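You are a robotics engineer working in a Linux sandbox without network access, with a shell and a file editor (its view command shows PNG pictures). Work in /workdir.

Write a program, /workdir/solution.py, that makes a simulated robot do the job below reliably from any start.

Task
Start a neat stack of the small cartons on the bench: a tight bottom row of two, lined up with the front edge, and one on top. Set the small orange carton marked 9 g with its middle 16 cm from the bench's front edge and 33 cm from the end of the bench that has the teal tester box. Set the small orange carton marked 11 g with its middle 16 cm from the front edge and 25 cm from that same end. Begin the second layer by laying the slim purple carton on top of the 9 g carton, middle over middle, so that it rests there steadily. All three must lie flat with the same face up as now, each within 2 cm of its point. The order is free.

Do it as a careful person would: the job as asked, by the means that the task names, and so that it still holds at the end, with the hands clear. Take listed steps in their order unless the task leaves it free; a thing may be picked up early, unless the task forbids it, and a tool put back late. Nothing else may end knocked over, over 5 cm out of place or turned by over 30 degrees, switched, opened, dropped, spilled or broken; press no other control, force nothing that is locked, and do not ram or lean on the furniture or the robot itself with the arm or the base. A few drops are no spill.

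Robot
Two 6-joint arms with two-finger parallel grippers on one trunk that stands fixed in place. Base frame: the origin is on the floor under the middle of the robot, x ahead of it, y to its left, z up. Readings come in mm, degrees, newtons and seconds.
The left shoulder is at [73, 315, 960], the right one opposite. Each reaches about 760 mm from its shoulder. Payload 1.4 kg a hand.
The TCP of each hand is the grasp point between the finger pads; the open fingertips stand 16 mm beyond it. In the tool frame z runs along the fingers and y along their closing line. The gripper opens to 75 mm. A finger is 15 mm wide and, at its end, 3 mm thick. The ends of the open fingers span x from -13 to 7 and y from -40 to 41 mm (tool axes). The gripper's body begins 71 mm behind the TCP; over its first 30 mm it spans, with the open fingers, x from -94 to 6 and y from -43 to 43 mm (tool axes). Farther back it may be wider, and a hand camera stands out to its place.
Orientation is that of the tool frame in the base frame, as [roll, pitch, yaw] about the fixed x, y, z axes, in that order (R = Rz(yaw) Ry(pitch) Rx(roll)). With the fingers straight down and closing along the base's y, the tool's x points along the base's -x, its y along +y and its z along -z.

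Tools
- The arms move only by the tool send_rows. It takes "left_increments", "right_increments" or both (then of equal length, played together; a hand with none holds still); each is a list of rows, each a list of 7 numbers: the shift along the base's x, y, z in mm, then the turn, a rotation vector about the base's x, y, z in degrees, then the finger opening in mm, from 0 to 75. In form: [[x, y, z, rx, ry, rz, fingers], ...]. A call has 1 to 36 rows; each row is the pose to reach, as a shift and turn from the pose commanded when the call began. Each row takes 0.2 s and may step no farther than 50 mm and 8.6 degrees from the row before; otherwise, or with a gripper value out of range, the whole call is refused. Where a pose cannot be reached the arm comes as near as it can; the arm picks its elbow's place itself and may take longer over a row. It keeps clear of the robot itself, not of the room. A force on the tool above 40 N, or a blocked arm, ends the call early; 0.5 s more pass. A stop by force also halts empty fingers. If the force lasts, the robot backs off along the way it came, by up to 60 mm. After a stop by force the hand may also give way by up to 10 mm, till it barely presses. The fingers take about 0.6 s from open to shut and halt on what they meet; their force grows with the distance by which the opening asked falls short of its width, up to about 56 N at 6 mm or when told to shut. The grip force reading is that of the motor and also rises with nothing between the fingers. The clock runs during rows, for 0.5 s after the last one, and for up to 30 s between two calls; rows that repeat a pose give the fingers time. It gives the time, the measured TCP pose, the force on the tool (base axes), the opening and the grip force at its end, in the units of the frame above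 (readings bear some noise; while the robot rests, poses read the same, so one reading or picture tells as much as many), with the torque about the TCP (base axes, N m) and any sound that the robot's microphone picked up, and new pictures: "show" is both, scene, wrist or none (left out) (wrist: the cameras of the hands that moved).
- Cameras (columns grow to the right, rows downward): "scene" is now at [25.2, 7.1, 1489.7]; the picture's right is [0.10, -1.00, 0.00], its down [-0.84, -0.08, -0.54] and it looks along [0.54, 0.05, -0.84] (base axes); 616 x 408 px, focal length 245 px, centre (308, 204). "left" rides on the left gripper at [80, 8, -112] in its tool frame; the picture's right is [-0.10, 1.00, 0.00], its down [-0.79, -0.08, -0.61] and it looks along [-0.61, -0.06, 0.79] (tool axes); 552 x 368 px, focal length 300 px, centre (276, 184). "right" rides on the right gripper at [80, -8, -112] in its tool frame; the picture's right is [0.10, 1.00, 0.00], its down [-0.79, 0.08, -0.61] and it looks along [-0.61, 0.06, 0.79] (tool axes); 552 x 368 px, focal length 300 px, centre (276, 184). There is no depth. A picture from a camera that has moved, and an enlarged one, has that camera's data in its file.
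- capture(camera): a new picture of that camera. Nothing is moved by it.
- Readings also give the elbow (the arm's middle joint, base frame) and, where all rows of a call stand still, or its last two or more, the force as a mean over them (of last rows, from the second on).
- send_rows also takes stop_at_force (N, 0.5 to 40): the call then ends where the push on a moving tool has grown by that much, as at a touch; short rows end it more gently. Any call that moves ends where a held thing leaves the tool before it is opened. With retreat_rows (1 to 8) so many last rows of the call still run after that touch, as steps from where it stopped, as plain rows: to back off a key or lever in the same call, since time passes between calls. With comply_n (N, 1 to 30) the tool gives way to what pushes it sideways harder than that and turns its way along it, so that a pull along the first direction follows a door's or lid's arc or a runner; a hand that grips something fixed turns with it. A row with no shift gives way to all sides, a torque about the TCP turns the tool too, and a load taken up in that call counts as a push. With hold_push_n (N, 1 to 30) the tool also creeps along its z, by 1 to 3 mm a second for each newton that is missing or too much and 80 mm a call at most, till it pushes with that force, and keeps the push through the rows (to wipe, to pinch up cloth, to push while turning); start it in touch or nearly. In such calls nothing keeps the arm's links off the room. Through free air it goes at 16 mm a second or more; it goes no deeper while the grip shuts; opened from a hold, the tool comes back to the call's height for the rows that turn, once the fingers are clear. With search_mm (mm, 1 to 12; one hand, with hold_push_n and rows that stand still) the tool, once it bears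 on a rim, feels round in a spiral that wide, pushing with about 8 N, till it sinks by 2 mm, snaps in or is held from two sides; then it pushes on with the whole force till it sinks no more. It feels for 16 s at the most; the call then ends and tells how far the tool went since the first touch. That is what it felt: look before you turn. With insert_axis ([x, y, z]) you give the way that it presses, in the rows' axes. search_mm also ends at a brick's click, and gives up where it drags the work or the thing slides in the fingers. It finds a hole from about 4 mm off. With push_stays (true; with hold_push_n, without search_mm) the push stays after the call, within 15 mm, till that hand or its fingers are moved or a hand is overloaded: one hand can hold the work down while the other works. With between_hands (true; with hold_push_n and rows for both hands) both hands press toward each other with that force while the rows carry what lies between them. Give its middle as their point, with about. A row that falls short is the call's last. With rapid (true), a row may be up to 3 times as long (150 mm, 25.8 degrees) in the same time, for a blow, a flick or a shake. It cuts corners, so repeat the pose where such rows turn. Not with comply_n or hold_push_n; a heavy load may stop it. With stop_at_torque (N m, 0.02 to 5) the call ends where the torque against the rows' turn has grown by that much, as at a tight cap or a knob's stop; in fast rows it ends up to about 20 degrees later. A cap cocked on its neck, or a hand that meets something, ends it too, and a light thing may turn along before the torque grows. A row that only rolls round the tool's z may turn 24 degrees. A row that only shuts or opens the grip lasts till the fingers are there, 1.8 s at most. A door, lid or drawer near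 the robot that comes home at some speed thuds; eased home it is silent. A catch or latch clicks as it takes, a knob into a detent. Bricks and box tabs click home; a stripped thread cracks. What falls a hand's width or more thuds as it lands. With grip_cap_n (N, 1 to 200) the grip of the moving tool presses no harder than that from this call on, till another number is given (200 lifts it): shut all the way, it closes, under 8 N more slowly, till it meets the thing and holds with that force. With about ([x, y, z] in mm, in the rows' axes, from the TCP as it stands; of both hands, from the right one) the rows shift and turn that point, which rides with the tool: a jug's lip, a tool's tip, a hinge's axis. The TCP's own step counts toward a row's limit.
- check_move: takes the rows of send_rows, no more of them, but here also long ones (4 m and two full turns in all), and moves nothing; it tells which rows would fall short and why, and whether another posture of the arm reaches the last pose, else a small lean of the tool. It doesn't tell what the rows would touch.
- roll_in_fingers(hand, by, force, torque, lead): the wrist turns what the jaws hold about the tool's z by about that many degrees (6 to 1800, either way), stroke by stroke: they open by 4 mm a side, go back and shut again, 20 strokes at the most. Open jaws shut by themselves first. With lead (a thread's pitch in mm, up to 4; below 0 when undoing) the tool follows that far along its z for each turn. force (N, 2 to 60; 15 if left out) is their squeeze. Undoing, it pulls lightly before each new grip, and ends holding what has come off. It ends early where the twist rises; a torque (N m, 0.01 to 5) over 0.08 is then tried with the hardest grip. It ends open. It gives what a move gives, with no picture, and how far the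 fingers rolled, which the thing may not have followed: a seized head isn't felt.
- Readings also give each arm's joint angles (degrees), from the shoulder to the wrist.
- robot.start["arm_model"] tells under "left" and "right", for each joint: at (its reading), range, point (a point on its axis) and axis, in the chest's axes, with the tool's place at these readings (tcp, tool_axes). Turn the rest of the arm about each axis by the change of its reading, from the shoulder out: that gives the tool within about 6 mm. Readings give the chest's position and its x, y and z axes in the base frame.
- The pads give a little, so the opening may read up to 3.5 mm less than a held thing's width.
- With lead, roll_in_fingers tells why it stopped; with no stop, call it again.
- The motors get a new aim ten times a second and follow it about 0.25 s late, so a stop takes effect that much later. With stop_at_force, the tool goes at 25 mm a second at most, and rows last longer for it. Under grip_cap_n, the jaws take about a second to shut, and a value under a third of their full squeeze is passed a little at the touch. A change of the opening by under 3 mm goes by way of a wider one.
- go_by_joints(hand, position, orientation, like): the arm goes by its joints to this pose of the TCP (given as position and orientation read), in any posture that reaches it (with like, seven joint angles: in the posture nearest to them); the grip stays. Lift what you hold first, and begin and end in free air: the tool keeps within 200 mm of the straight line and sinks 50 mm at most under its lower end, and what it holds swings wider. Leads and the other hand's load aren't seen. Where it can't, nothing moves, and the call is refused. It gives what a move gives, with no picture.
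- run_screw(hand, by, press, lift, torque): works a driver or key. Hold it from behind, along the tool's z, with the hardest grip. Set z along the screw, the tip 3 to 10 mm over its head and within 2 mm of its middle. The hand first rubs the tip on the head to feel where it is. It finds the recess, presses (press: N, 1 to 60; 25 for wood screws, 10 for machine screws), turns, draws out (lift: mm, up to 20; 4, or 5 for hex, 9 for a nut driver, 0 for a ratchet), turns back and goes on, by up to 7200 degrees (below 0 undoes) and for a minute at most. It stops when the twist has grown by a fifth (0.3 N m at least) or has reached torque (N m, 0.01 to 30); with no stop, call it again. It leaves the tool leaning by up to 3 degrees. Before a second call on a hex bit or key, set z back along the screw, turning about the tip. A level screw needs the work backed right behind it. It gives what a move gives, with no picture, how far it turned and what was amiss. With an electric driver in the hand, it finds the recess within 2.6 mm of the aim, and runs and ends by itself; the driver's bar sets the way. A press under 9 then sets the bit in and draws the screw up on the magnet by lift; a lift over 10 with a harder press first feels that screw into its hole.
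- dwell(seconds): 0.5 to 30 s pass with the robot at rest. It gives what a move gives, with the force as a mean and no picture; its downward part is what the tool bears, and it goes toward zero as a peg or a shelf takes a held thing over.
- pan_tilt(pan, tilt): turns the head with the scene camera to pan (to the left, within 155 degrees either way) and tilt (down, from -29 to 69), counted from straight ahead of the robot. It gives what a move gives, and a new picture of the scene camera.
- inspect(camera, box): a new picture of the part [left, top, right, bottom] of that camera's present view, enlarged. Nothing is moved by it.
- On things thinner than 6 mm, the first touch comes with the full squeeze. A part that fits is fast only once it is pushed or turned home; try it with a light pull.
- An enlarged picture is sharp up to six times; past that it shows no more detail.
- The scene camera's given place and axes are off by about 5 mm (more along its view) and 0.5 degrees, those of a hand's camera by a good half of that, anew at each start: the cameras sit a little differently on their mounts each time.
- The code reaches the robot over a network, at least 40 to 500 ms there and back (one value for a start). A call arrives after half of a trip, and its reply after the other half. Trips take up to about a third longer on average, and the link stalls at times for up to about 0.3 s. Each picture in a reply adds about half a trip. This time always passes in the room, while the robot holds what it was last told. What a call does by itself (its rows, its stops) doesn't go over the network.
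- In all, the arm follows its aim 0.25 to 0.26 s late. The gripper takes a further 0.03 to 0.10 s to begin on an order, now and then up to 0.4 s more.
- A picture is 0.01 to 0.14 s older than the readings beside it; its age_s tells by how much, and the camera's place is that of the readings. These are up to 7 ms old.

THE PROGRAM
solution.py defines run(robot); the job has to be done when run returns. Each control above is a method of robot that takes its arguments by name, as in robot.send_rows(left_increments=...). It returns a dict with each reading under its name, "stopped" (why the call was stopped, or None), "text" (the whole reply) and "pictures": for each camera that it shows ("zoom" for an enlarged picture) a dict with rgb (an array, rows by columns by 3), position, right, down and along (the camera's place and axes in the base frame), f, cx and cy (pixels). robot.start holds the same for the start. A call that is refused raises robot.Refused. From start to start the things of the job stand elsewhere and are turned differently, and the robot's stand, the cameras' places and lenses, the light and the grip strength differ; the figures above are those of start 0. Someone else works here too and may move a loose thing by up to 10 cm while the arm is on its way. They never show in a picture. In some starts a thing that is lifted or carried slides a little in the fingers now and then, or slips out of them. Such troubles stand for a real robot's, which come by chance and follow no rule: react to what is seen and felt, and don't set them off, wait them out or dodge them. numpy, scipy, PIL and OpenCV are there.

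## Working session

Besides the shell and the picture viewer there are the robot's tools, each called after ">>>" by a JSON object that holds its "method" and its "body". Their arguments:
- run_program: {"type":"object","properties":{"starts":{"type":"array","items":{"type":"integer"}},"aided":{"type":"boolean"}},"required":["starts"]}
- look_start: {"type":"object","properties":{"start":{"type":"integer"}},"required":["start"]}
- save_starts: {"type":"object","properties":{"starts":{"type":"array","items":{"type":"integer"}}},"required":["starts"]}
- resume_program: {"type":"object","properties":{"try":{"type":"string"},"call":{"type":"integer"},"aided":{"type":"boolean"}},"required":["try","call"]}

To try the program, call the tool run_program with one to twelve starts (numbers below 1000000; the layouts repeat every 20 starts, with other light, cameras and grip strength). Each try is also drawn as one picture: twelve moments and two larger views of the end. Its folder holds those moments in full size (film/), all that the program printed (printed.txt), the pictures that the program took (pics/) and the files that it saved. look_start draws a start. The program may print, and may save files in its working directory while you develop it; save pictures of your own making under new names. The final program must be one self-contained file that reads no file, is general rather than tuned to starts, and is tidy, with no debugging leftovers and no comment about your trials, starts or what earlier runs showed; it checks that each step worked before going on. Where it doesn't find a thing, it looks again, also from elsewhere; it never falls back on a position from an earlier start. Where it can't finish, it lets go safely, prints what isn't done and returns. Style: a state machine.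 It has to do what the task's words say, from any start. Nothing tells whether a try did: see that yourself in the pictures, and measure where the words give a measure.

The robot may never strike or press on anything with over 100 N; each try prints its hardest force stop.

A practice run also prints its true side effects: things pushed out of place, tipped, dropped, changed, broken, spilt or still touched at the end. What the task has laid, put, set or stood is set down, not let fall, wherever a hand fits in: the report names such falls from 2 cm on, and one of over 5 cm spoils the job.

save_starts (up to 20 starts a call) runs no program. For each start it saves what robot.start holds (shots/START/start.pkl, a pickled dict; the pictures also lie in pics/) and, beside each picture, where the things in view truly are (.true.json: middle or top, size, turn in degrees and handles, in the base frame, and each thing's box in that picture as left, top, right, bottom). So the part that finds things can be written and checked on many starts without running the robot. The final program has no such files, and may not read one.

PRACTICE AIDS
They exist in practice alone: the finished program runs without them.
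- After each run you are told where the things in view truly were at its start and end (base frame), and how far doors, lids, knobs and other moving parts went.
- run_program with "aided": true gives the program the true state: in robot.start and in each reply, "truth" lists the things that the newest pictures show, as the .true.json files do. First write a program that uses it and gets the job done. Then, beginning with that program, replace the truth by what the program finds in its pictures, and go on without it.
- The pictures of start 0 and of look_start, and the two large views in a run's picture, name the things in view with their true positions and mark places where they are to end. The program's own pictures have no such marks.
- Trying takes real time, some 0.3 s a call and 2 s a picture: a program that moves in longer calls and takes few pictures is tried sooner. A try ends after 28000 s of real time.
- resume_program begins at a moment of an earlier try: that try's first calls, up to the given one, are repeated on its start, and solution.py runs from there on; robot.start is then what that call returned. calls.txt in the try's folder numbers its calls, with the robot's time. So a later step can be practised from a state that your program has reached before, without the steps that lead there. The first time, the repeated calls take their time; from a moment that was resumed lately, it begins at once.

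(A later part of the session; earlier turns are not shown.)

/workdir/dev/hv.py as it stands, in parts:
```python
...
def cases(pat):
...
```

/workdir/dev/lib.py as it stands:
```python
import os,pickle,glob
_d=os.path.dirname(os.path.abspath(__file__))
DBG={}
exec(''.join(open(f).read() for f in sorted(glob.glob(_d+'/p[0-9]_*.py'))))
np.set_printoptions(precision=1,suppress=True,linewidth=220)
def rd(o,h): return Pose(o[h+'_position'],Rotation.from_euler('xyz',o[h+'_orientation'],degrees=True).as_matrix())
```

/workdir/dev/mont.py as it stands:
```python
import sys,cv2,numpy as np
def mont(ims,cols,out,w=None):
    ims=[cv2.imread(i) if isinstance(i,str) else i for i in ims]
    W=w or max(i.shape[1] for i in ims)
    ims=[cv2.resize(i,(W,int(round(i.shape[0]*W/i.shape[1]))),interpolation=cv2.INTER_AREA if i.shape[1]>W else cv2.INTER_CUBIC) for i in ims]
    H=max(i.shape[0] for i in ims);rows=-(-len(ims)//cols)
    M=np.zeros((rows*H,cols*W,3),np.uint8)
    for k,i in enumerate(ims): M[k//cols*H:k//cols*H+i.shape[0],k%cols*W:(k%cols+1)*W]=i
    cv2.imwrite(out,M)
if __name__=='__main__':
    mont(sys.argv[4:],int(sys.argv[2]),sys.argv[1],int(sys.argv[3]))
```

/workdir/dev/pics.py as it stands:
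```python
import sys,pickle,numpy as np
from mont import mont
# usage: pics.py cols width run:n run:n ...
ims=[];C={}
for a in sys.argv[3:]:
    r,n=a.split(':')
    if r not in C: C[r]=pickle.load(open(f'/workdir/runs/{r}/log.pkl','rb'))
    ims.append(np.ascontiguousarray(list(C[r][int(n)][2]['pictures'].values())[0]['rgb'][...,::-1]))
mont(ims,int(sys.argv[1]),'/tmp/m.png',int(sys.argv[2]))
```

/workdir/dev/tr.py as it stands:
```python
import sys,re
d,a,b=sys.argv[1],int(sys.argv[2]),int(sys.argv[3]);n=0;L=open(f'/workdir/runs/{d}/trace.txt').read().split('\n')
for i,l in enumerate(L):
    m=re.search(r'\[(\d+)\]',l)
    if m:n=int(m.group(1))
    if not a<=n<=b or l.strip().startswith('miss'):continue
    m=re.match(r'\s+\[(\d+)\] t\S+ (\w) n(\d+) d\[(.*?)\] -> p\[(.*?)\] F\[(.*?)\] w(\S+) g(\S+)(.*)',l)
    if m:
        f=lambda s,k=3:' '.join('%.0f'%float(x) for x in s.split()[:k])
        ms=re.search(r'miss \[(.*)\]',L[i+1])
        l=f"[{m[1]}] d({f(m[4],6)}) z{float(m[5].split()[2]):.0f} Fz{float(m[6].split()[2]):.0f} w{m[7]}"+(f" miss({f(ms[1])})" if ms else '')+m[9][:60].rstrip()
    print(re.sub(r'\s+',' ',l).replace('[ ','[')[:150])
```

View /tmp/m.png

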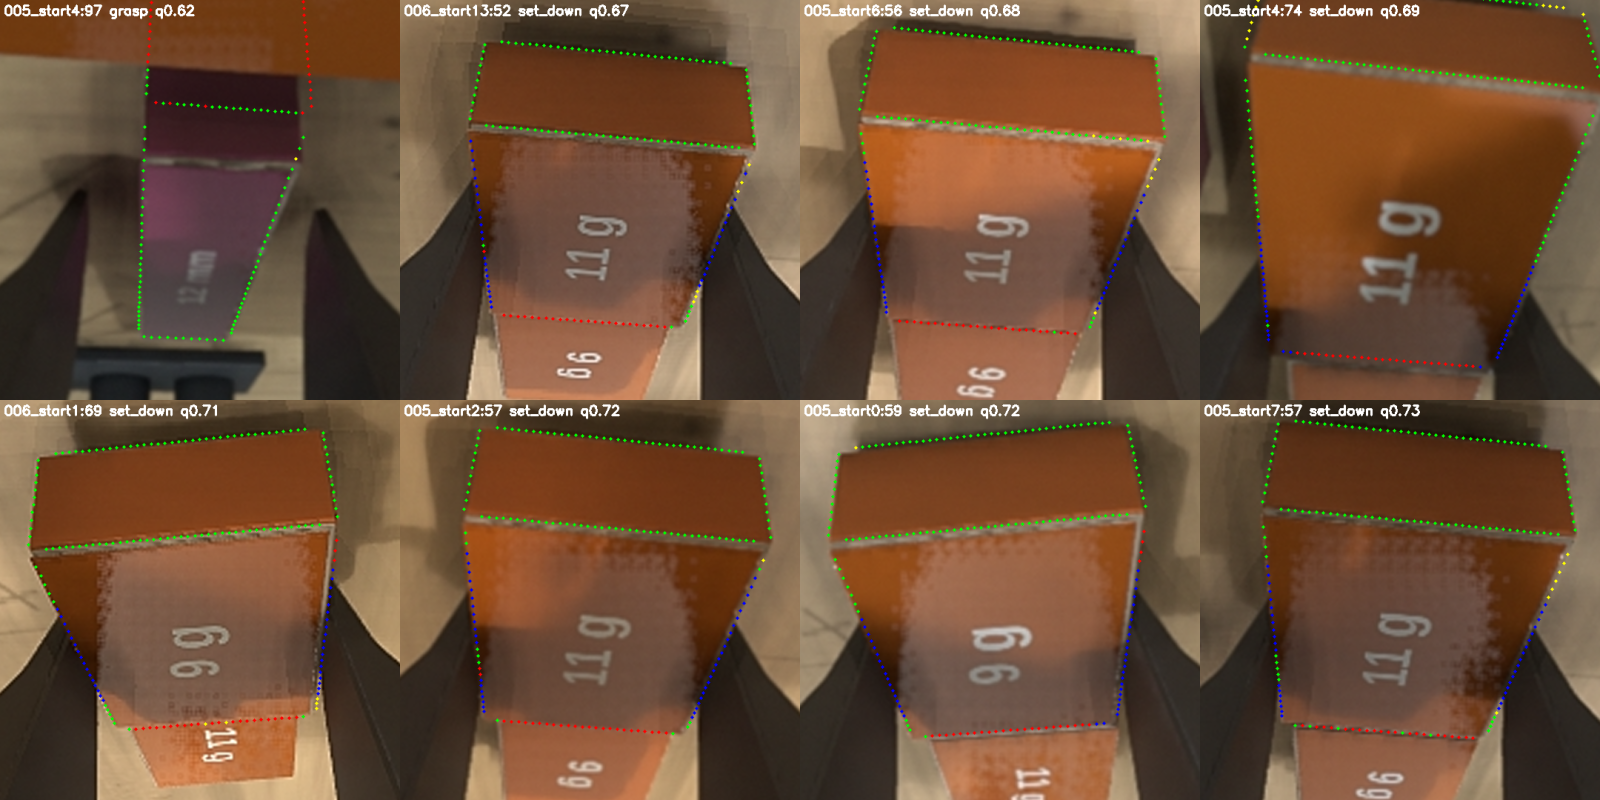

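```bash
cd /workdir/dev; python3 pics.py 3 520 007_start16:78 007_start16:82 007_start16:86 007_start16:106 007_start16:111 007_start16:131 007_start16:133 007_start16:135 007_start16:124; python3 tr.py 007_start16 192 306 | grep -v "^\[" | cut -c1-140
```

```text
== survey [192]
 [195] fit orange q0.96 d[-6.4 -0.7 8.3 -0. -0. -3. ] at[500.9 -0.9 819.3] yaw90.0 tilt0.0
 [196] fit orange q0.97 d[3.4 0.2 -4.6 -0. 0. -4.3] at[506.8 76.4 806.4] yaw-91.3 tilt0.0
 [197] fit purple q0.98 d[1. -0.6 -1.6 0. -0. 2.5] at[604.7 2.8 809.9] yaw-0.5 tilt0.0
 rise 1.9
 11 g carton [506.6 -0.9 811. ] yaw 90.0 tilt 0.0 off [2.2 0.8 0. ]
 9 g carton [503.6 75.9 811. ] yaw -91.3 tilt 0.0 off [-1.2 -2.4 0. ]
 purple carton [603.3 2.8 811.5] yaw -0.5 tilt 0.0 off [99.7 -73.1 -22. ]
== choose [197]
 plan purple carton left c4.8 lean45 s-11 o49.0 h38 goal[503.6 75.9 833.5] -90
== approach [198]
 [200] fit purple q0.85 d[-0.1 1. -0.2 0.9 -0.4 3.1] at[601.2 5.8 811.3] yaw-0.4 tilt1.0 TRUE [608.0, 2.0, 811.0] -180.0 0
 [203] fit purple q0.93 d[-14.7 1.7 7.5 -0.4 4.7 2.5] at[595.6 1.5 819. ] yaw-1.0 tilt4.7 TRUE [608.0, 2.0, 811.0] -180.0 0
== grasp [203]
 [205] fit purple q0.85 d[4. -8.4 -1.4 1.3 0.9 -12. ] at[601.3 4.4 810.1] yaw-0.5 tilt1.6 TRUE [608.0, 2.0, 811.0] -180.0 0
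 [207] fit purple q0.56 d[6.1 -4.2 -0.2 1.9 -0.4 -3.2] at[603.4 8.6 811.3] yaw8.3 tilt1.9 TRUE [608.0, 2.0, 811.0] -180.0 0
 error [-9.3 6. -14.9 -2.8 -1.1 -7. ] held [602.6 -1.5 811.7] yaw -9.1 tilt 2.0
 TRUE [608.0, 1.0, 812.0] 180.0 0
== carry [208]
 [210] fit purple q0.61 d[-0.6 -1.4 -0.6 0. 1.8 -0. ] at[602.1 0.6 848.6] yaw-0.7 tilt1.5 TRUE [610.0, 8.0, 849.0] -172.0 3
 error [-9.3 6. -14.9 -2.8 -1.1 -7. ] held [503.9 77. 849.2] yaw -90.0 tilt 0.3
 TRUE [512.0, 80.0, 854.0] 99.0 6
== set_down [211]
 [212] fit purple q0.59 d[1.2 0.4 0.1 0.1 -0. -0. ] at[505. 77.4 849.3] yaw-90.0 tilt0.4 TRUE [512.0, 80.0, 854.0] 99.0 6
 grain 0.89 d[2.6 6. 9.7 3.8 5.5 8.8]
 [214] fit purple q0.59 d[0. -0. 0. 0. -0. 0.] at[504. 77.5 840.9] yaw-90.3 tilt0.4 TRUE [509.0, 73.0, 837.0] 90.0 5
 grain 0.89 d[1. 0.2 -0.2 0. 0.1 -0.1]
 [219] fit purple q0.65 d[-0.2 0.2 -0.6 2.4 -0. 0. ] at[505. 73.8 838.3] yaw-90.3 tilt1.4 TRUE [510.0, 71.0, 836.0] 90.0 3
 grain 0.88 d[1.1 1.3 0.8 -0.1 -0. 0.1]
 error [-4.6 13.6 -4.6 0.7 4.5 1.9] held [506.2 75. 839.1] yaw -90.2 tilt 1.3
 TRUE [510.0, 71.0, 836.0] 90.0 3
== release [219]
== retreat [221]
== survey [222]
 [225] fit orange q0.86 d[26.1 -3.2 -39.3 -0. 0. -3. ] at[536.4 -3.3 771.7] yaw-90.0 tilt0.0
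 [226] fit orange q0.87 d[3.1 -1.4 -5.3 0. -0. -4.2] at[512.6 78.3 805.7] yaw-91.2 tilt0.0
 [227] fit purple q0.95 d[-14.2 -1.6 18.5 -0. -0. 3.6] at[508.9 73.1 830. ] yaw-89.4 tilt0.0
 rise -22.3
 11 g carton [509. -3.1 811. ] yaw -90.0 tilt 0.0 off [4.6 -1.6 0. ]
 purple carton [506.4 72.7 833.5] yaw -89.4 tilt 0.0 off [-2.6 -5. 0. ]
 9 g carton [509. 77.7 811. ] yaw -91.2 tilt 0.0 off [4.2 -0.8 0. ]
== choose [227]
 plan purple carton left c3.6 lean25 s0 o49.0 h38 goal[509. 77.7 833.5] -90
== approach [228]
 [230] fit purple q0.95 d[0.4 -2.2 -2.9 -1.4 -1.3 2.3] at[504.8 68.5 830.6] yaw-90.1 tilt1.9 TRUE [511.0, 71.0, 833.0] 91.0 0
 [233] fit purple q0.95 d[0.2 0.8 1.3 -0.4 -0.4 3. ] at[507.6 72.5 834.8] yaw-89.4 tilt0.5 TRUE [511.0, 71.0, 833.0] 91.0 0
== grasp [233]
 [235] fit purple q0.94 d[-0.1 1.3 1.4 0.7 2.1 -0.1] at[508.3 72. 834.9] yaw-89.6 tilt2.2 TRUE [511.0, 71.0, 833.0] 91.0 0
 error [-4.4 16.5 -3.9 1.7 4.1 2.8] held [505.3 72.7 833.5] yaw -89.2 tilt 2.0
 TRUE [508.0, 70.0, 834.0] 91.0 2
== carry [236]
 [238] fit purple q1.00 d[-0.4 0.2 0.8 0.1 0. 0. ] at[505.3 72.5 850.2] yaw-89.4 tilt0.2 TRUE [508.0, 68.0, 850.0] 90.0 0
 error [-4.4 16.5 -3.9 1.7 4.1 2.8] held [509. 78.3 848.1] yaw -90.1 tilt 0.4
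 TRUE [511.0, 73.0, 848.0] 90.0 1
== set_down [239]
 [240] fit purple q0.99 d[-0.3 0.3 0.3 0.2 -0. -0. ] at[508.6 78.5 848.3] yaw-90.1 tilt0.5 TRUE [511.0, 73.0, 848.0] 90.0 1
 grain 0.92 d[-1.5 -2.4 0.1 -0.5 -0.5 -0.5]
 error [-5.9 14.1 -3.9 1.3 3.6 2.3] held [507.1 76.1 848.4] yaw -90.6 tilt 0.2
 TRUE [511.0, 73.0, 848.0] 90.0 1
== put_back [240]
== release [245]
== retreat [247]
== survey [248]
 [251] fit orange q0.85 d[28.5 -2.7 -39.9 -0. 0. -3. ] at[536.8 -3.4 771.1] yaw-90.0 tilt0.0
 [252] fit orange q0.84 d[4.2 -0.3 -3.6 0. -0. -4.2] at[511.6 78.1 807.4] yaw-91.2 tilt0.0
 [253] fit purple q0.96 d[-15.4 -3.1 18.5 -0. -0. -6. ] at[507.5 70.6 830. ] yaw90.0 tilt0.0
 rise -21.7
 11 g carton [509.1 -3.2 811. ] yaw -90.0 tilt 0.0 off [4.6 -1.7 0. ]
 purple carton [505. 70.3 833.5] yaw 90.0 tilt 0.0 off [-4.1 -7.5 0. ]
 9 g carton [509.1 77.7 811. ] yaw -91.2 tilt 0.0 off [4.3 -0.8 0. ]
== choose [253]
 plan purple carton left c3.6 lean25 s0 o49.0 h38 goal[509.1 77.7 833.5] 90
== approach [254]
 [256] fit purple q0.94 d[-0.4 -2.5 -2.6 -0.7 -1.6 3.2] at[504.6 69.7 830.9] yaw90.2 tilt1.7 TRUE [509.0, 68.0, 833.0] 90.0 0
 [259] fit purple q0.94 d[-0.8 2.7 1.1 -0.3 -0.1 -0. ] at[505.2 69.9 834.6] yaw89.9 tilt0.3 TRUE [509.0, 68.0, 833.0] 90.0 0
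== grasp [259]
 [261] fit purple q0.93 d[0.2 1.5 1.9 0.8 1.8 2.9] at[507.2 69.8 835.4] yaw89.8 tilt1.9 TRUE [509.0, 68.0, 833.0] 90.0 0
 error [-4.4 16.7 -4.1 1.9 4. 2.7] held [503.3 70.2 833.4] yaw 90.3 tilt 1.7
 TRUE [506.0, 68.0, 834.0] 89.0 0
== carry [262]
 [264] fit purple q0.91 d[0.4 -0. 0.2 0.1 0. -0. ] at[506.6 69.9 849.8] yaw89.9 tilt0.0 TRUE [508.0, 65.0, 850.0] 88.0 1
 error [-4.4 16.7 -4.1 1.9 4. 2.7] held [508.1 77.7 847.3] yaw 90.1 tilt 0.3
 TRUE [509.0, 73.0, 848.0] 89.0 2
== set_down [265]
 [266] fit purple q0.91 d[-0.1 0.7 0.4 0.1 0. -0. ] at[507.9 78.4 847.7] yaw90.1 tilt0.3 TRUE [509.0, 73.0, 848.0] 89.0 2
 grain 0.91 d[-1.7 -2.7 -0.1 -0.6 -0.4 -0.5]
 error [-6.1 14. -4.2 1.3 3.6 2.3] held [506.3 75.6 847.6] yaw 89.6 tilt 0.5
 TRUE [509.0, 73.0, 848.0] 89.0 2
== put_back [266]
== release [270]
== retreat [272]
== survey [273]
 [276] fit orange q0.96 d[-4.8 0.7 7.9 0. -0. -2.9] at[501.1 -1. 818.9] yaw-89.9 tilt0.0
 [277] fit orange q0.73 d[-3.3 0.5 2.4 0. -0. 2.1] at[505.1 77.8 813.4] yaw-84.9 tilt0.0
 [278] fit purple q0.95 d[-12.8 -1.6 18.6 -0. -0. 1.8] at[506.8 68.6 830.1] yaw88.8 tilt0.0
 rise 5.1
 11 g carton [506.6 -1. 811. ] yaw -89.9 tilt 0.0 off [2.2 0.6 0. ]
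 purple carton [504.4 68.3 833.5] yaw 88.8 tilt 0.0 off [-2.4 -9.8 0. ]
 9 g carton [506.8 78.1 811. ] yaw -84.9 tilt 0.0 off [2.1 -0.3 0. ]
== choose [278]
 plan purple carton left c3.6 lean25 s0 o49.0 h38 goal[506.8 78.1 833.5] 90
== approach [279]
 [281] fit purple q0.94 d[-0.5 0.4 -2.6 -0.5 -1.7 0.1] at[503.9 68.6 830.9] yaw88.9 tilt1.8 TRUE [509.0, 66.0, 833.0] 89.0 0
 [284] fit purple q0.92 d[-0.6 2.4 0.5 -0.2 0.2 -0.1] at[504.8 67.7 834. ] yaw88.7 tilt0.3 TRUE [509.0, 66.0, 833.0] 89.0 0
== grasp [284]
 [286] fit purple q0.97 d[-0.3 1.6 2.1 0.8 1.3 0.1] at[506.1 67.9 835.6] yaw88.9 tilt1.5 TRUE [509.0, 66.0, 833.0] 89.0 0
 error [-4.3 16.4 -3.8 1.9 4.2 2.6] held [503.9 68.3 833.5] yaw 88.7 tilt 1.4
 TRUE [507.0, 66.0, 834.0] 88.0 0
== carry [287]
 [289] fit purple q0.98 d[-0.1 -0.3 -0.1 0.1 -0. -0. ] at[505.4 68. 849.3] yaw88.9 tilt0.2 TRUE [507.0, 64.0, 849.0] 88.0 1
 error [-4.3 16.4 -3.8 1.9 4.2 2.6] held [508.8 78.1 847.2] yaw 89.6 tilt 0.1
 TRUE [510.0, 74.0, 847.0] 89.0 1
== set_down [290]
 [291] fit purple q1.00 d[0.2 0.4 0.2 0.1 -0. -0. ] at[509. 78.5 847.4] yaw89.6 tilt0.0 TRUE [510.0, 74.0, 847.0] 89.0 1
 grain 0.91 d[-2.2 -2.3 -1. -0.6 -0.5 -0.3]
 [293] fit purple q0.99 d[0.1 0.9 0.7 0.4 -0. -0. ] at[507.4 78.8 838.6] yaw90.0 tilt0.9 TRUE [511.0, 76.0, 840.0] 89.0 2
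 grain 0.89 d[0.4 0.3 1.4 -0. -0.2 0. ]
 [298] fit purple q1.00 d[-0.1 0.9 1.2 0.9 -0. 0. ] at[509. 77. 834.4] yaw89.9 tilt0.8 TRUE [513.0, 73.0, 833.0] 90.0 0
 grain 0.88 d[0.3 0.4 0.2 -0. -0. 0. ]
 error [-5.7 14.8 -3.3 1.2 3.5 2.3] held [509.3 77.4 834.6] yaw 89.9 tilt 0.8
 TRUE [513.0, 73.0, 833.0] 90.0 0
== release [298]
== retreat [300]
== survey [301]
 [304] fit orange q0.96 d[-7.3 0.1 10.4 0. -0. -2.9] at[499.3 -0.8 821.4] yaw-89.9 tilt0.0
 [305] fit orange q0.86 d[-2.6 0.3 2.3 -0. 0. 1.9] at[508.1 74.3 813.3] yaw88.9 tilt0.0
 [306] fit purple q0.96 d[-14.5 -3.1 17.9 -0. -0. 5.4] at[511.4 75.7 829.4] yaw89.4 tilt0.0
 rise 6.3
 11 g carton [506.5 -0.9 811. ] yaw -89.9 tilt 0.0 off [2.1 0.7 0. ]
 purple carton [508.5 75.3 833.5] yaw 89.4 tilt 0.0 off [-1.2 0.7 0. ]
 9 g carton [509.7 74.6 811. ] yaw 88.9 tilt 0.0 off [5. -3.8 0. ]
== choose [306]
```

View /tmp/m.png

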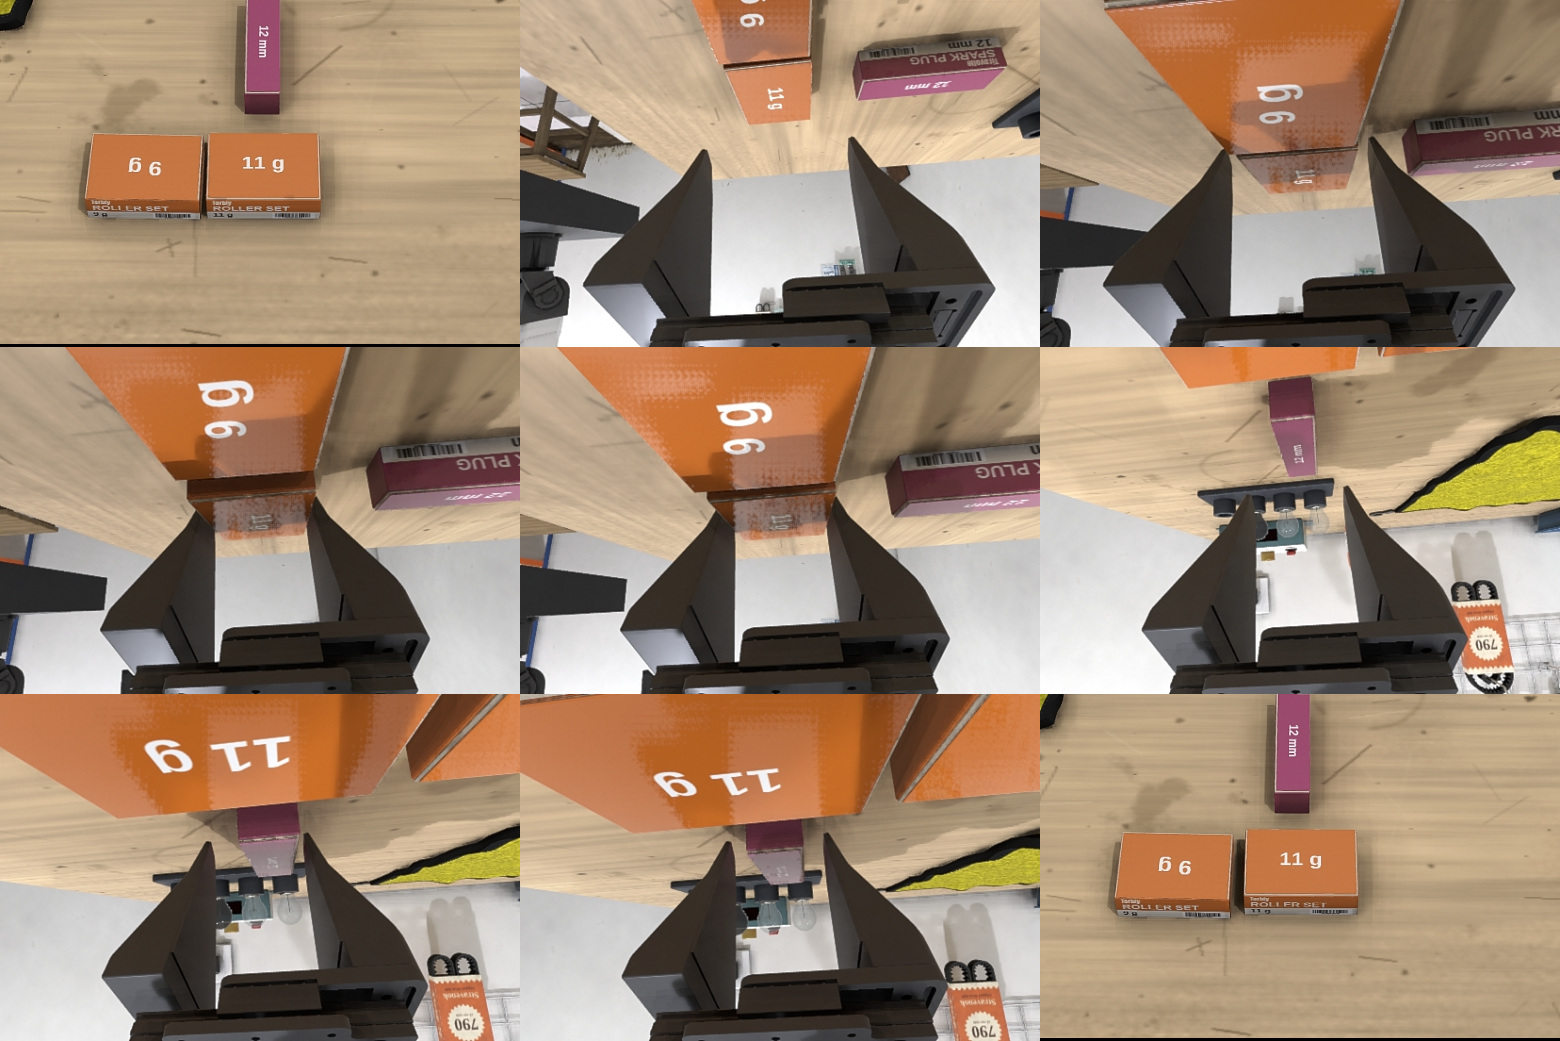

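```bash
cd /workdir/dev; python3 tr.py 007_start17 56 272 | grep -v "^\[" | grep -v "^ \[.*fit.*tilt0.0$" | grep -v "^ error\|^ TRUE\|retreat\|choose\|^ rise" | cut -c1-130 | head -120
```

```text
== survey [56]
 11 g carton [462.4 -98.8 811. ] yaw -90.1 tilt 0.0 off [-0.6 3.6 0. ]
 9 g carton [463.6 -23.3 811. ] yaw 89.4 tilt 0.0 off [0.5 -0.9 0. ]
 purple carton [472.4 -236.7 811.5] yaw -0.5 tilt 0.0 off [8.7 -213.3 -22. ]
 plan purple carton right c2.5 lean20 s0 o49.0 h38 goal[463.6 -23.3 833.5] 90
== approach [62]
 [64] fit purple q0.97 d[-0. 0.4 -0.5 0.4 -1.3 3.5] at[474.3 -250.3 811. ] yaw-0.0 tilt1.4 TRUE [469.0, -234.0, 811.0] 180.0 0
 [66] fit purple q0.97 d[-2.4 -1.6 2. -1.4 -0. -0.2] at[473. -237.2 813.5] yaw-0.7 tilt1.4 TRUE [469.0, -234.0, 811.0] 180.0 0
== grasp [66]
 [68] fit purple q1.00 d[2.2 -2.4 0.7 -1.2 1.1 -2.9] at[472.6 -233. 812.2] yaw-0.4 tilt1.6 TRUE [469.0, -234.0, 811.0] 180.0 0
 [70] fit purple q0.96 d[2.2 -1.3 -0.4 0.4 -0.1 -2.8] at[472.6 -236. 811.1] yaw-0.3 tilt0.4 TRUE [469.0, -234.0, 811.0] 180.0 0
 [72] fit purple q0.94 d[-2. -1.6 1.4 1.1 -0.4 -2.8] at[472.4 -236.3 812.9] yaw-0.2 tilt1.2 TRUE [469.0, -234.0, 811.0] 180.0 0
== carry [73]
 [75] fit purple q1.00 d[-0.6 -0.4 0.8 0. 0.8 0. ] at[471.7 -236.5 850.8] yaw-0.5 tilt0.6 TRUE [468.0, -231.0, 850.0] -179.0 2
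== set_down [76]
 [77] fit purple q0.94 d[1.4 9.9 -16.7 10.6 -0.1 0. ] at[466.1 -17.9 835.9] yaw89.6 tilt9.9 TRUE [465.0, -38.0, 839.0] -89.0 15
 grain 0.84 d[3.4 -12.3 0.9 -1.5 -1.1 0.7]
 [79] fit purple q0.95 d[-0.3 0.1 -0.9 1.6 0. -0. ] at[460.8 -21.5 836.5] yaw90.1 tilt1.3 TRUE [456.0, -29.0, 843.0] -89.0 6
 grain 0.84 d[0.8 -0.2 2. -0.2 -0.6 -0. ]
 [84] fit purple q0.93 d[-0.5 1.6 1.2 -6.5 0. -0.1] at[465.3 -19.4 827.6] yaw89.9 tilt6.0 TRUE [459.0, -29.0, 833.0] -90.0 0
 grain 0.83 d[-0.7 0.1 0.7 -0.1 -0.1 0.1]
 [86] fit purple q0.93 d[0.1 -0.4 0.1 -0. -0. -0. ] at[463.4 -18.3 838.3] yaw90.1 tilt6.0 TRUE [459.0, -28.0, 842.0] -90.0 1
 grain 0.84 d[0.4 -0.1 -1.6 0. 0.2 -0.1]
 [90] fit purple q0.92 d[0.1 0.3 -0.3 -0.6 0. -0. ] at[464.2 -23.1 832.3] yaw89.6 tilt0.3 TRUE [457.0, -31.0, 837.0] -90.0 7
 grain 0.85 d[-1.6 2.2 0.4 0.2 0.3 0.3]
== release [90]
== survey [93]
 9 g carton [467.2 47.2 811. ] yaw -90.6 tilt 0.0 off [4. 69.6 0. ]
 purple carton [461.6 -30.9 833.5] yaw 89.4 tilt 0.0 off [-5.6 -78.1 0. ]
 11 g carton [465.8 -21.5 811. ] yaw -90.7 tilt 0.0 off [2.8 80.9 0. ]
 plan purple carton right c2.5 lean20 s0 o49.0 h38 goal[462.8 -202.4 811.5] -0
== approach [99]
 [101] fit purple q0.96 d[-0.8 0.8 -1. 0.5 2.8 -2.5] at[460.8 -30.1 832.5] yaw89.9 tilt2.8 TRUE [457.0, -30.0, 833.0] -90.0 0
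 [104] fit purple q0.95 d[1.2 -1.4 1.2 -0. 0.1 2.5] at[463.8 -33.2 834.7] yaw88.9 tilt0.2 TRUE [457.0, -30.0, 833.0] -90.0 0
== grasp [104]
 [106] fit purple q0.96 d[-0. 3.6 -0.5 0. 0.9 -2.4] at[455.6 -27.3 833. ] yaw90.0 tilt0.9 TRUE [457.0, -30.0, 833.0] -90.0 0
 [108] fit purple q0.94 d[-0.2 -1.7 0.3 0.1 -0.5 3.1] at[461.4 -30.6 833.8] yaw89.5 tilt0.5 TRUE [457.0, -30.0, 833.0] -90.0 0
== carry [109]
 [111] fit purple q0.93 d[0.4 -1. 1.8 -0.5 0. 0. ] at[462.1 -32.5 847.1] yaw89.5 tilt1.0 TRUE [457.0, -30.0, 844.0] -90.0 4
== set_down [112]
 [113] fit purple q1.00 d[0.3 0.5 -1. -0. -0.2 0. ] at[464.9 -200.3 851.3] yaw-0.0 tilt0.8 TRUE [458.0, -186.0, 849.0] -179.0 4
 grain 0.89 d[-2.5 12. -2.4 3.9 3.6 0.7]
 [115] fit purple q0.92 d[-0.5 0. 0.6 0. 0.3 -0. ] at[460.6 -206.1 818.2] yaw-0.3 tilt0.8 TRUE [458.0, -204.0, 818.0] 180.0 1
 grain 0.85 d[0.3 -0.3 0.6 0.2 -0.2 -0.1]
 [120] fit purple q1.00 d[0.6 0.2 -0.8 -0. -0.4 -0. ] at[464. -202.6 810.3] yaw-0.1 tilt0.7 TRUE [461.0, -201.0, 812.0] 180.0 1
 grain 0.84 d[0.5 -0.9 0.8 -0.1 -0.1 -0. ]
== release [120]
== survey [123]
 9 g carton [467.3 48.2 811. ] yaw -90.5 tilt 0.0 off [4.1 70.5 0. ]
 11 g carton [465.7 -21. 811. ] yaw -90.3 tilt 0.0 off [2.7 81.3 0. ]
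 purple carton [464.1 -203.4 811.5] yaw -0.4 tilt 0.0 off [-3.1 -251.6 -22. ]
 plan 11 g carton right c0.5 lean20 s0 o75.0 h38 goal[463. -102.3 811. ] -90
== approach [129]
 [131] fit orange q0.84 d[-0.7 -0.4 0. 3.5 -0.7 2.9] at[465. -7.4 811. ] yaw-90.5 tilt3.5 TRUE [461.0, -21.0, 811.0] -90.0 0
 [133] fit orange q0.85 d[-0.6 -0.7 2.3 -0.1 -0.1 2.8] at[466. -20.7 813.3] yaw-90.5 tilt0.1 TRUE [461.0, -21.0, 811.0] -90.0 0
== grasp [133]
 [135] fit orange q0.76 d[-0.8 3. -0.3 0.7 0.1 -2.9] at[464.9 -20. 810.7] yaw-90.3 tilt0.7 TRUE [461.0, -21.0, 811.0] -90.0 0
== carry [136]
 [138] fit orange q0.87 d[0.5 -1.8 2.2 0.6 -0. -0. ] at[466.1 -22.8 849.4] yaw-90.3 tilt0.4 TRUE [462.0, -21.0, 846.0] -90.0 0
== set_down [139]
 [140] fit orange q0.88 d[-0.2 -0.1 -0.2 -0.3 0. -0. ] at[463.2 -102.2 849.3] yaw-90.1 tilt0.2 TRUE [456.0, -95.0, 847.0] -90.0 1
 grain 0.79 d[-3.2 4.1 -0.2 1.5 0.2 -0.1]
 [142] fit orange q0.94 d[0.1 0.3 -1.1 -1.1 -0. 0. ] at[462.6 -102.7 815.9] yaw-89.9 tilt1.2 TRUE [459.0, -100.0, 817.0] -90.0 1
 grain 0.71 d[0.2 -0.1 1.4 0.1 -0.1 -0. ]
 [147] fit orange q0.92 d[0.2 1.4 -1.1 0.5 -0. 0. ] at[464.2 -101.2 809.8] yaw-90.5 tilt0.7 TRUE [460.0, -100.0, 811.0] -90.0 0
 grain 0.71 d[0.1 0.1 0.8 -0. 0. 0. ]
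== release [147]
== survey [150]
 9 g carton [467.3 48.1 811. ] yaw 89.6 tilt 0.0 off [4.1 70.5 0. ]
 11 g carton [464. -101. 811.] yaw 89.5 tilt 0.0 off [1. 1.4 0. ]
 purple carton [464.1 -203.4 811.5] yaw -0.5 tilt 0.0 off [-3.2 -251.5 -22. ]
 plan 9 g carton left c0.0 lean20 s0 o75.0 h25 goal[463.2 -22.4 811. ] 90
== approach [156]
 [158] fit orange q0.95 d[-1. -3. -3.4 -2.3 1.6 1.4] at[462.3 43.1 807.6] yaw88.0 tilt2.8 TRUE [463.0, 49.0, 811.0] -90.0 0
 [160] fit orange q0.97 d[0.1 0.9 1. -0. -0.3 -2.5] at[468.3 50. 812. ] yaw90.1 tilt0.3 TRUE [463.0, 49.0, 811.0] -90.0 0
== grasp [160]
 [162] fit orange q0.96 d[0.2 0.6 0.6 0.3 0.2 -0.7] at[465.4 44.7 811.6] yaw88.9 tilt0.4 TRUE [463.0, 49.0, 811.0] -90.0 0
== carry [163]
== release [164]
== survey [166]
 9 g carton [467.2 47.7 811. ] yaw 89.4 tilt 0.0 off [4.1 70. 0. ]
 11 g carton [464. -101. 811.] yaw 89.4 tilt 0.0 off [1. 1.3 0. ]
 purple carton [464.1 -203.4 811.5] yaw -0.5 tilt 0.0 off [-3.1 -251.1 -22. ]
 plan 9 g carton left c0.0 lean20 s0 o75.0 h25 goal[463.2 -22.3 811. ] 90
== approach [172]
 [174] fit orange q0.96 d[-1. -0.9 -0.6 -0.3 -0.3 -2.8] at[468.2 48.8 810.4] yaw89.6 tilt0.5 TRUE [463.0, 49.0, 811.0] -91.0 0
 [176] fit orange q0.96 d[-0.8 0.5 0.4 0. 0.1 -2.9] at[467.5 47.2 811.4] yaw89.5 tilt0.1 TRUE [463.0, 49.0, 811.0] -91.0 0
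== grasp [176]
 [178] fit orange q0.47 d[-0.3 -3.3 0.8 -8.8 -0.3 -2.6] at[466.9 56.4 811.8] yaw89.8 tilt8.8 TRUE [463.0, 49.0, 811.0] -91.0 0
== survey [179]
 9 g carton [467.2 47.7 811. ] yaw 89.4 tilt 0.0 off [4.1 70. 0. ]
 11 g carton [464. -101. 811.] yaw 89.4 tilt 0.0 off [1. 1.4 0. ]
 purple carton [464.1 -203.4 811.5] yaw -0.5 tilt 0.0 off [-3.1 -251.1 -22. ]
 plan 9 g carton left c0.0 lean20 s0 o75.0 h25 goal[463.2 -22.4 811. ] 90
== approach [185]
 [187] fit orange q0.95 d[-0. -1.7 -0.8 -0. 0.2 -3.1] at[467.2 48. 810.2] yaw89.3 tilt0.2 TRUE [463.0, 49.0, 811.0] -91.0 0
 [189] fit orange q0.96 d[-0.6 -0.1 0.2 0. -0.2 -2.7] at[467.6 48.5 811.2] yaw89.7 tilt0.2 TRUE [463.0, 49.0, 811.0] -91.0 0
== grasp [189]
 [191] fit orange q1.00 d[-1.5 -1.9 1. 0.4 0.3 -3.5] at[465.7 45.7 812. ] yaw88.9 tilt0.5 TRUE [463.0, 49.0, 811.0] -91.0 0
 [193] fit orange q0.51 d[1.6 -0.7 2.2 -8. -2. -0.2] at[468.8 59. 813.2] yaw92.1 tilt8.2 TRUE [463.0, 49.0, 811.0] -91.0 0
== survey [194]
 9 g carton [467.3 47.7 811. ] yaw -90.6 tilt 0.0 off [4.1 70.2 0. ]
 11 g carton [464. -101. 811.] yaw 89.4 tilt 0.0 off [1. 1.5 0. ]
 purple carton [464.1 -203.4 811.5] yaw -0.5 tilt 0.0 off [-3.1 -251.1 -22. ]
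 plan 9 g carton left c0.0 lean20 s0 o75.0 h25 goal[463.2 -22.5 811. ] -90
== approach [200]
 [202] fit orange q0.95 d[-0.5 -1.4 -1. -0.4 -0.4 -2.6] at[468.7 48.3 810. ] yaw-90.2 tilt0.6 TRUE [463.0, 49.0, 811.0] -91.0 0
 [205] fit orange q0.95 d[0.1 0.7 0.3 -0.1 0.1 -2.8] at[468.4 49.4 811.3] yaw-90.4 tilt0.1 TRUE [463.0, 49.0, 811.0] -91.0 0
== grasp [205]
 [207] fit orange q0.98 d[-0.1 1. 0.7 0.4 0.2 -0.6] at[465.2 44.6 811.7] yaw-91.2 tilt0.4 TRUE [463.0, 49.0, 811.0] -91.0 0
 [209] fit orange q0.95 d[0.2 -1.8 0.1 0.1 0.4 -3.2] at[467.4 47.8 811.1] yaw-90.8 tilt0.4 TRUE [463.0, 49.0, 811.0] -91.0 0
== carry [210]
 [212] fit orange q0.80 d[0.2 0.6 -0.5 -1.9 0. -0. ] at[468.4 48.3 834.7] yaw-90.7 tilt1.9 TRUE [463.0, 49.0, 833.0] -91.0 2
== set_down [213]
 [214] fit orange q0.77 d[0.5 -0.9 -0.7 -0.4 0. 0. ] at[462.6 -6.5 835. ] yaw-90.2 tilt0.2 TRUE [458.0, -5.0, 835.0] -91.0 0
 grain 0.86 d[-0.3 0.1 -0.7 -0.5 0.3 -0.5]
 [216] fit orange q0.89 d[-0.4 1.8 3. -1.3 0. 0. ] at[460.7 -19.9 816.4] yaw-90.2 tilt1.0 TRUE [456.0, -21.0, 814.0] -90.0 1
 grain 0.83 d[-0. -0.3 -0.4 -0. -0.1 0. ]
 [221] fit orange q0.90 d[0.2 0.1 0.3 -0.4 0. -0. ] at[463.3 -23. 813.7] yaw-90.0 tilt0.8 TRUE [459.0, -24.0, 812.0] -90.0 1
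 grain 0.82 d[0.1 -0.1 0.9 -0.1 0. 0. ]
```

```bash
cd /workdir/dev; python3 pics.py 3 520 007_start16:240 007_start16:225 007_start16:277 007_start17:77 007_start17:178 007_start17:193
```

```text
(no output)
```

View /tmp/m.png

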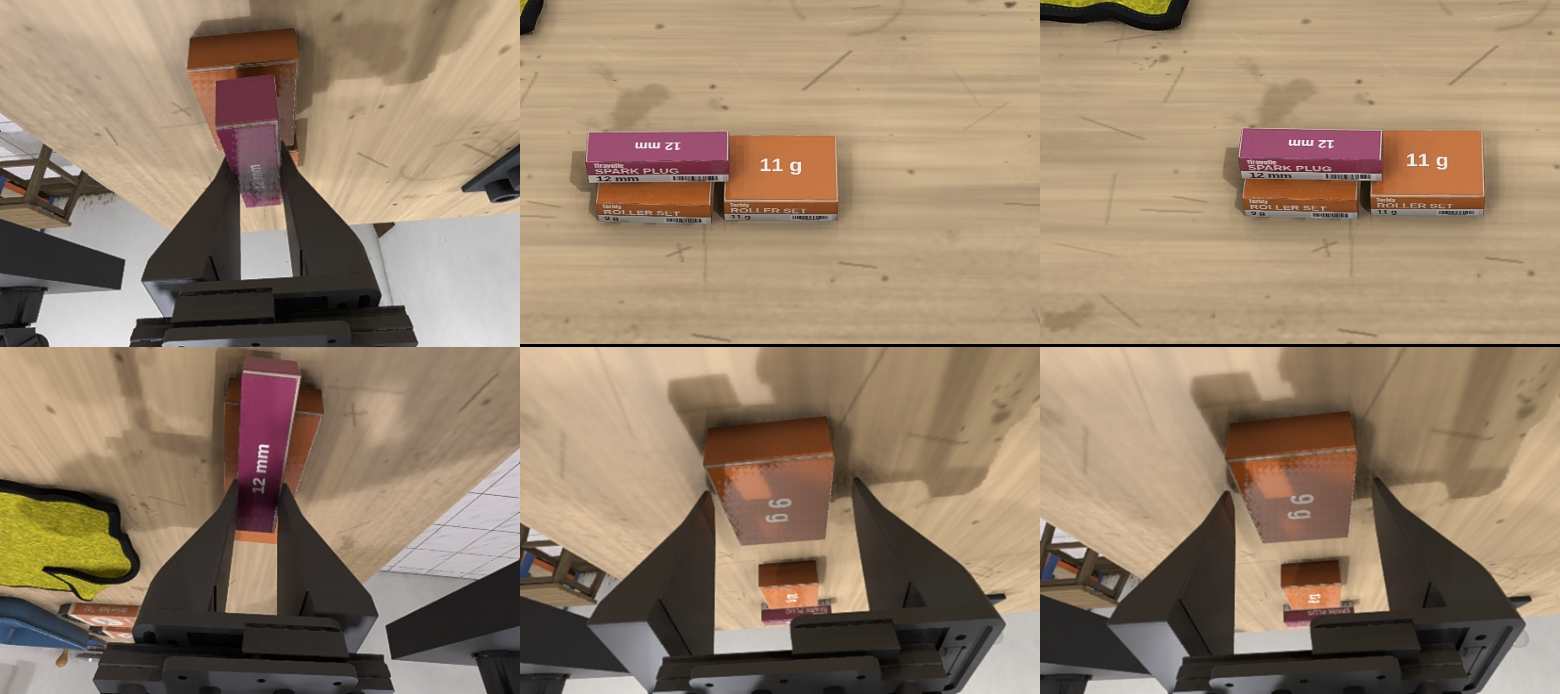

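```bash
cd /workdir/dev; cat > mkcases.py <<'E'
from hv import *
import re,sys
def layouts(path):
    out=[];cur={};n=0
    for l in open(path+'/trace.txt'):
        m=re.match(r'\s+(9 g carton|11 g carton|purple carton) \[(.*?)\] yaw (\S+)',l)
        if m: cur[m[1]]=([float(x) for x in m[2].split()],float(m[3]))
        m=re.match(r'== choose \[(\d+)',l)
        if m: out.append((int(m[1]),dict(cur)))
    return out
R=[];LY={}
for c in cases(sys.argv[1]):
    if c['run']=='006_start9' and c['n']>45: continue
    if c['run'] not in LY: LY[c['run']]=layouts('../runs/'+c['run'])
    c['layout']=[l for n,l in LY[c['run']] if n<=c['n']][-1]
    c['read']=(c['read'].p,c['read'].R);c['pic']=dict(c['pic']);R.append(c)
pickle.dump(R,open(sys.argv[2],'wb'));print(len(R))
E
python3 mkcases.py '00[567]_start*' /tmp/cases2.pkl; nproc; free -g | head -2
```

```text
641
2
               total        used        free      shared  buff/cache   available
Mem:               3           0           2           0           1           3
```

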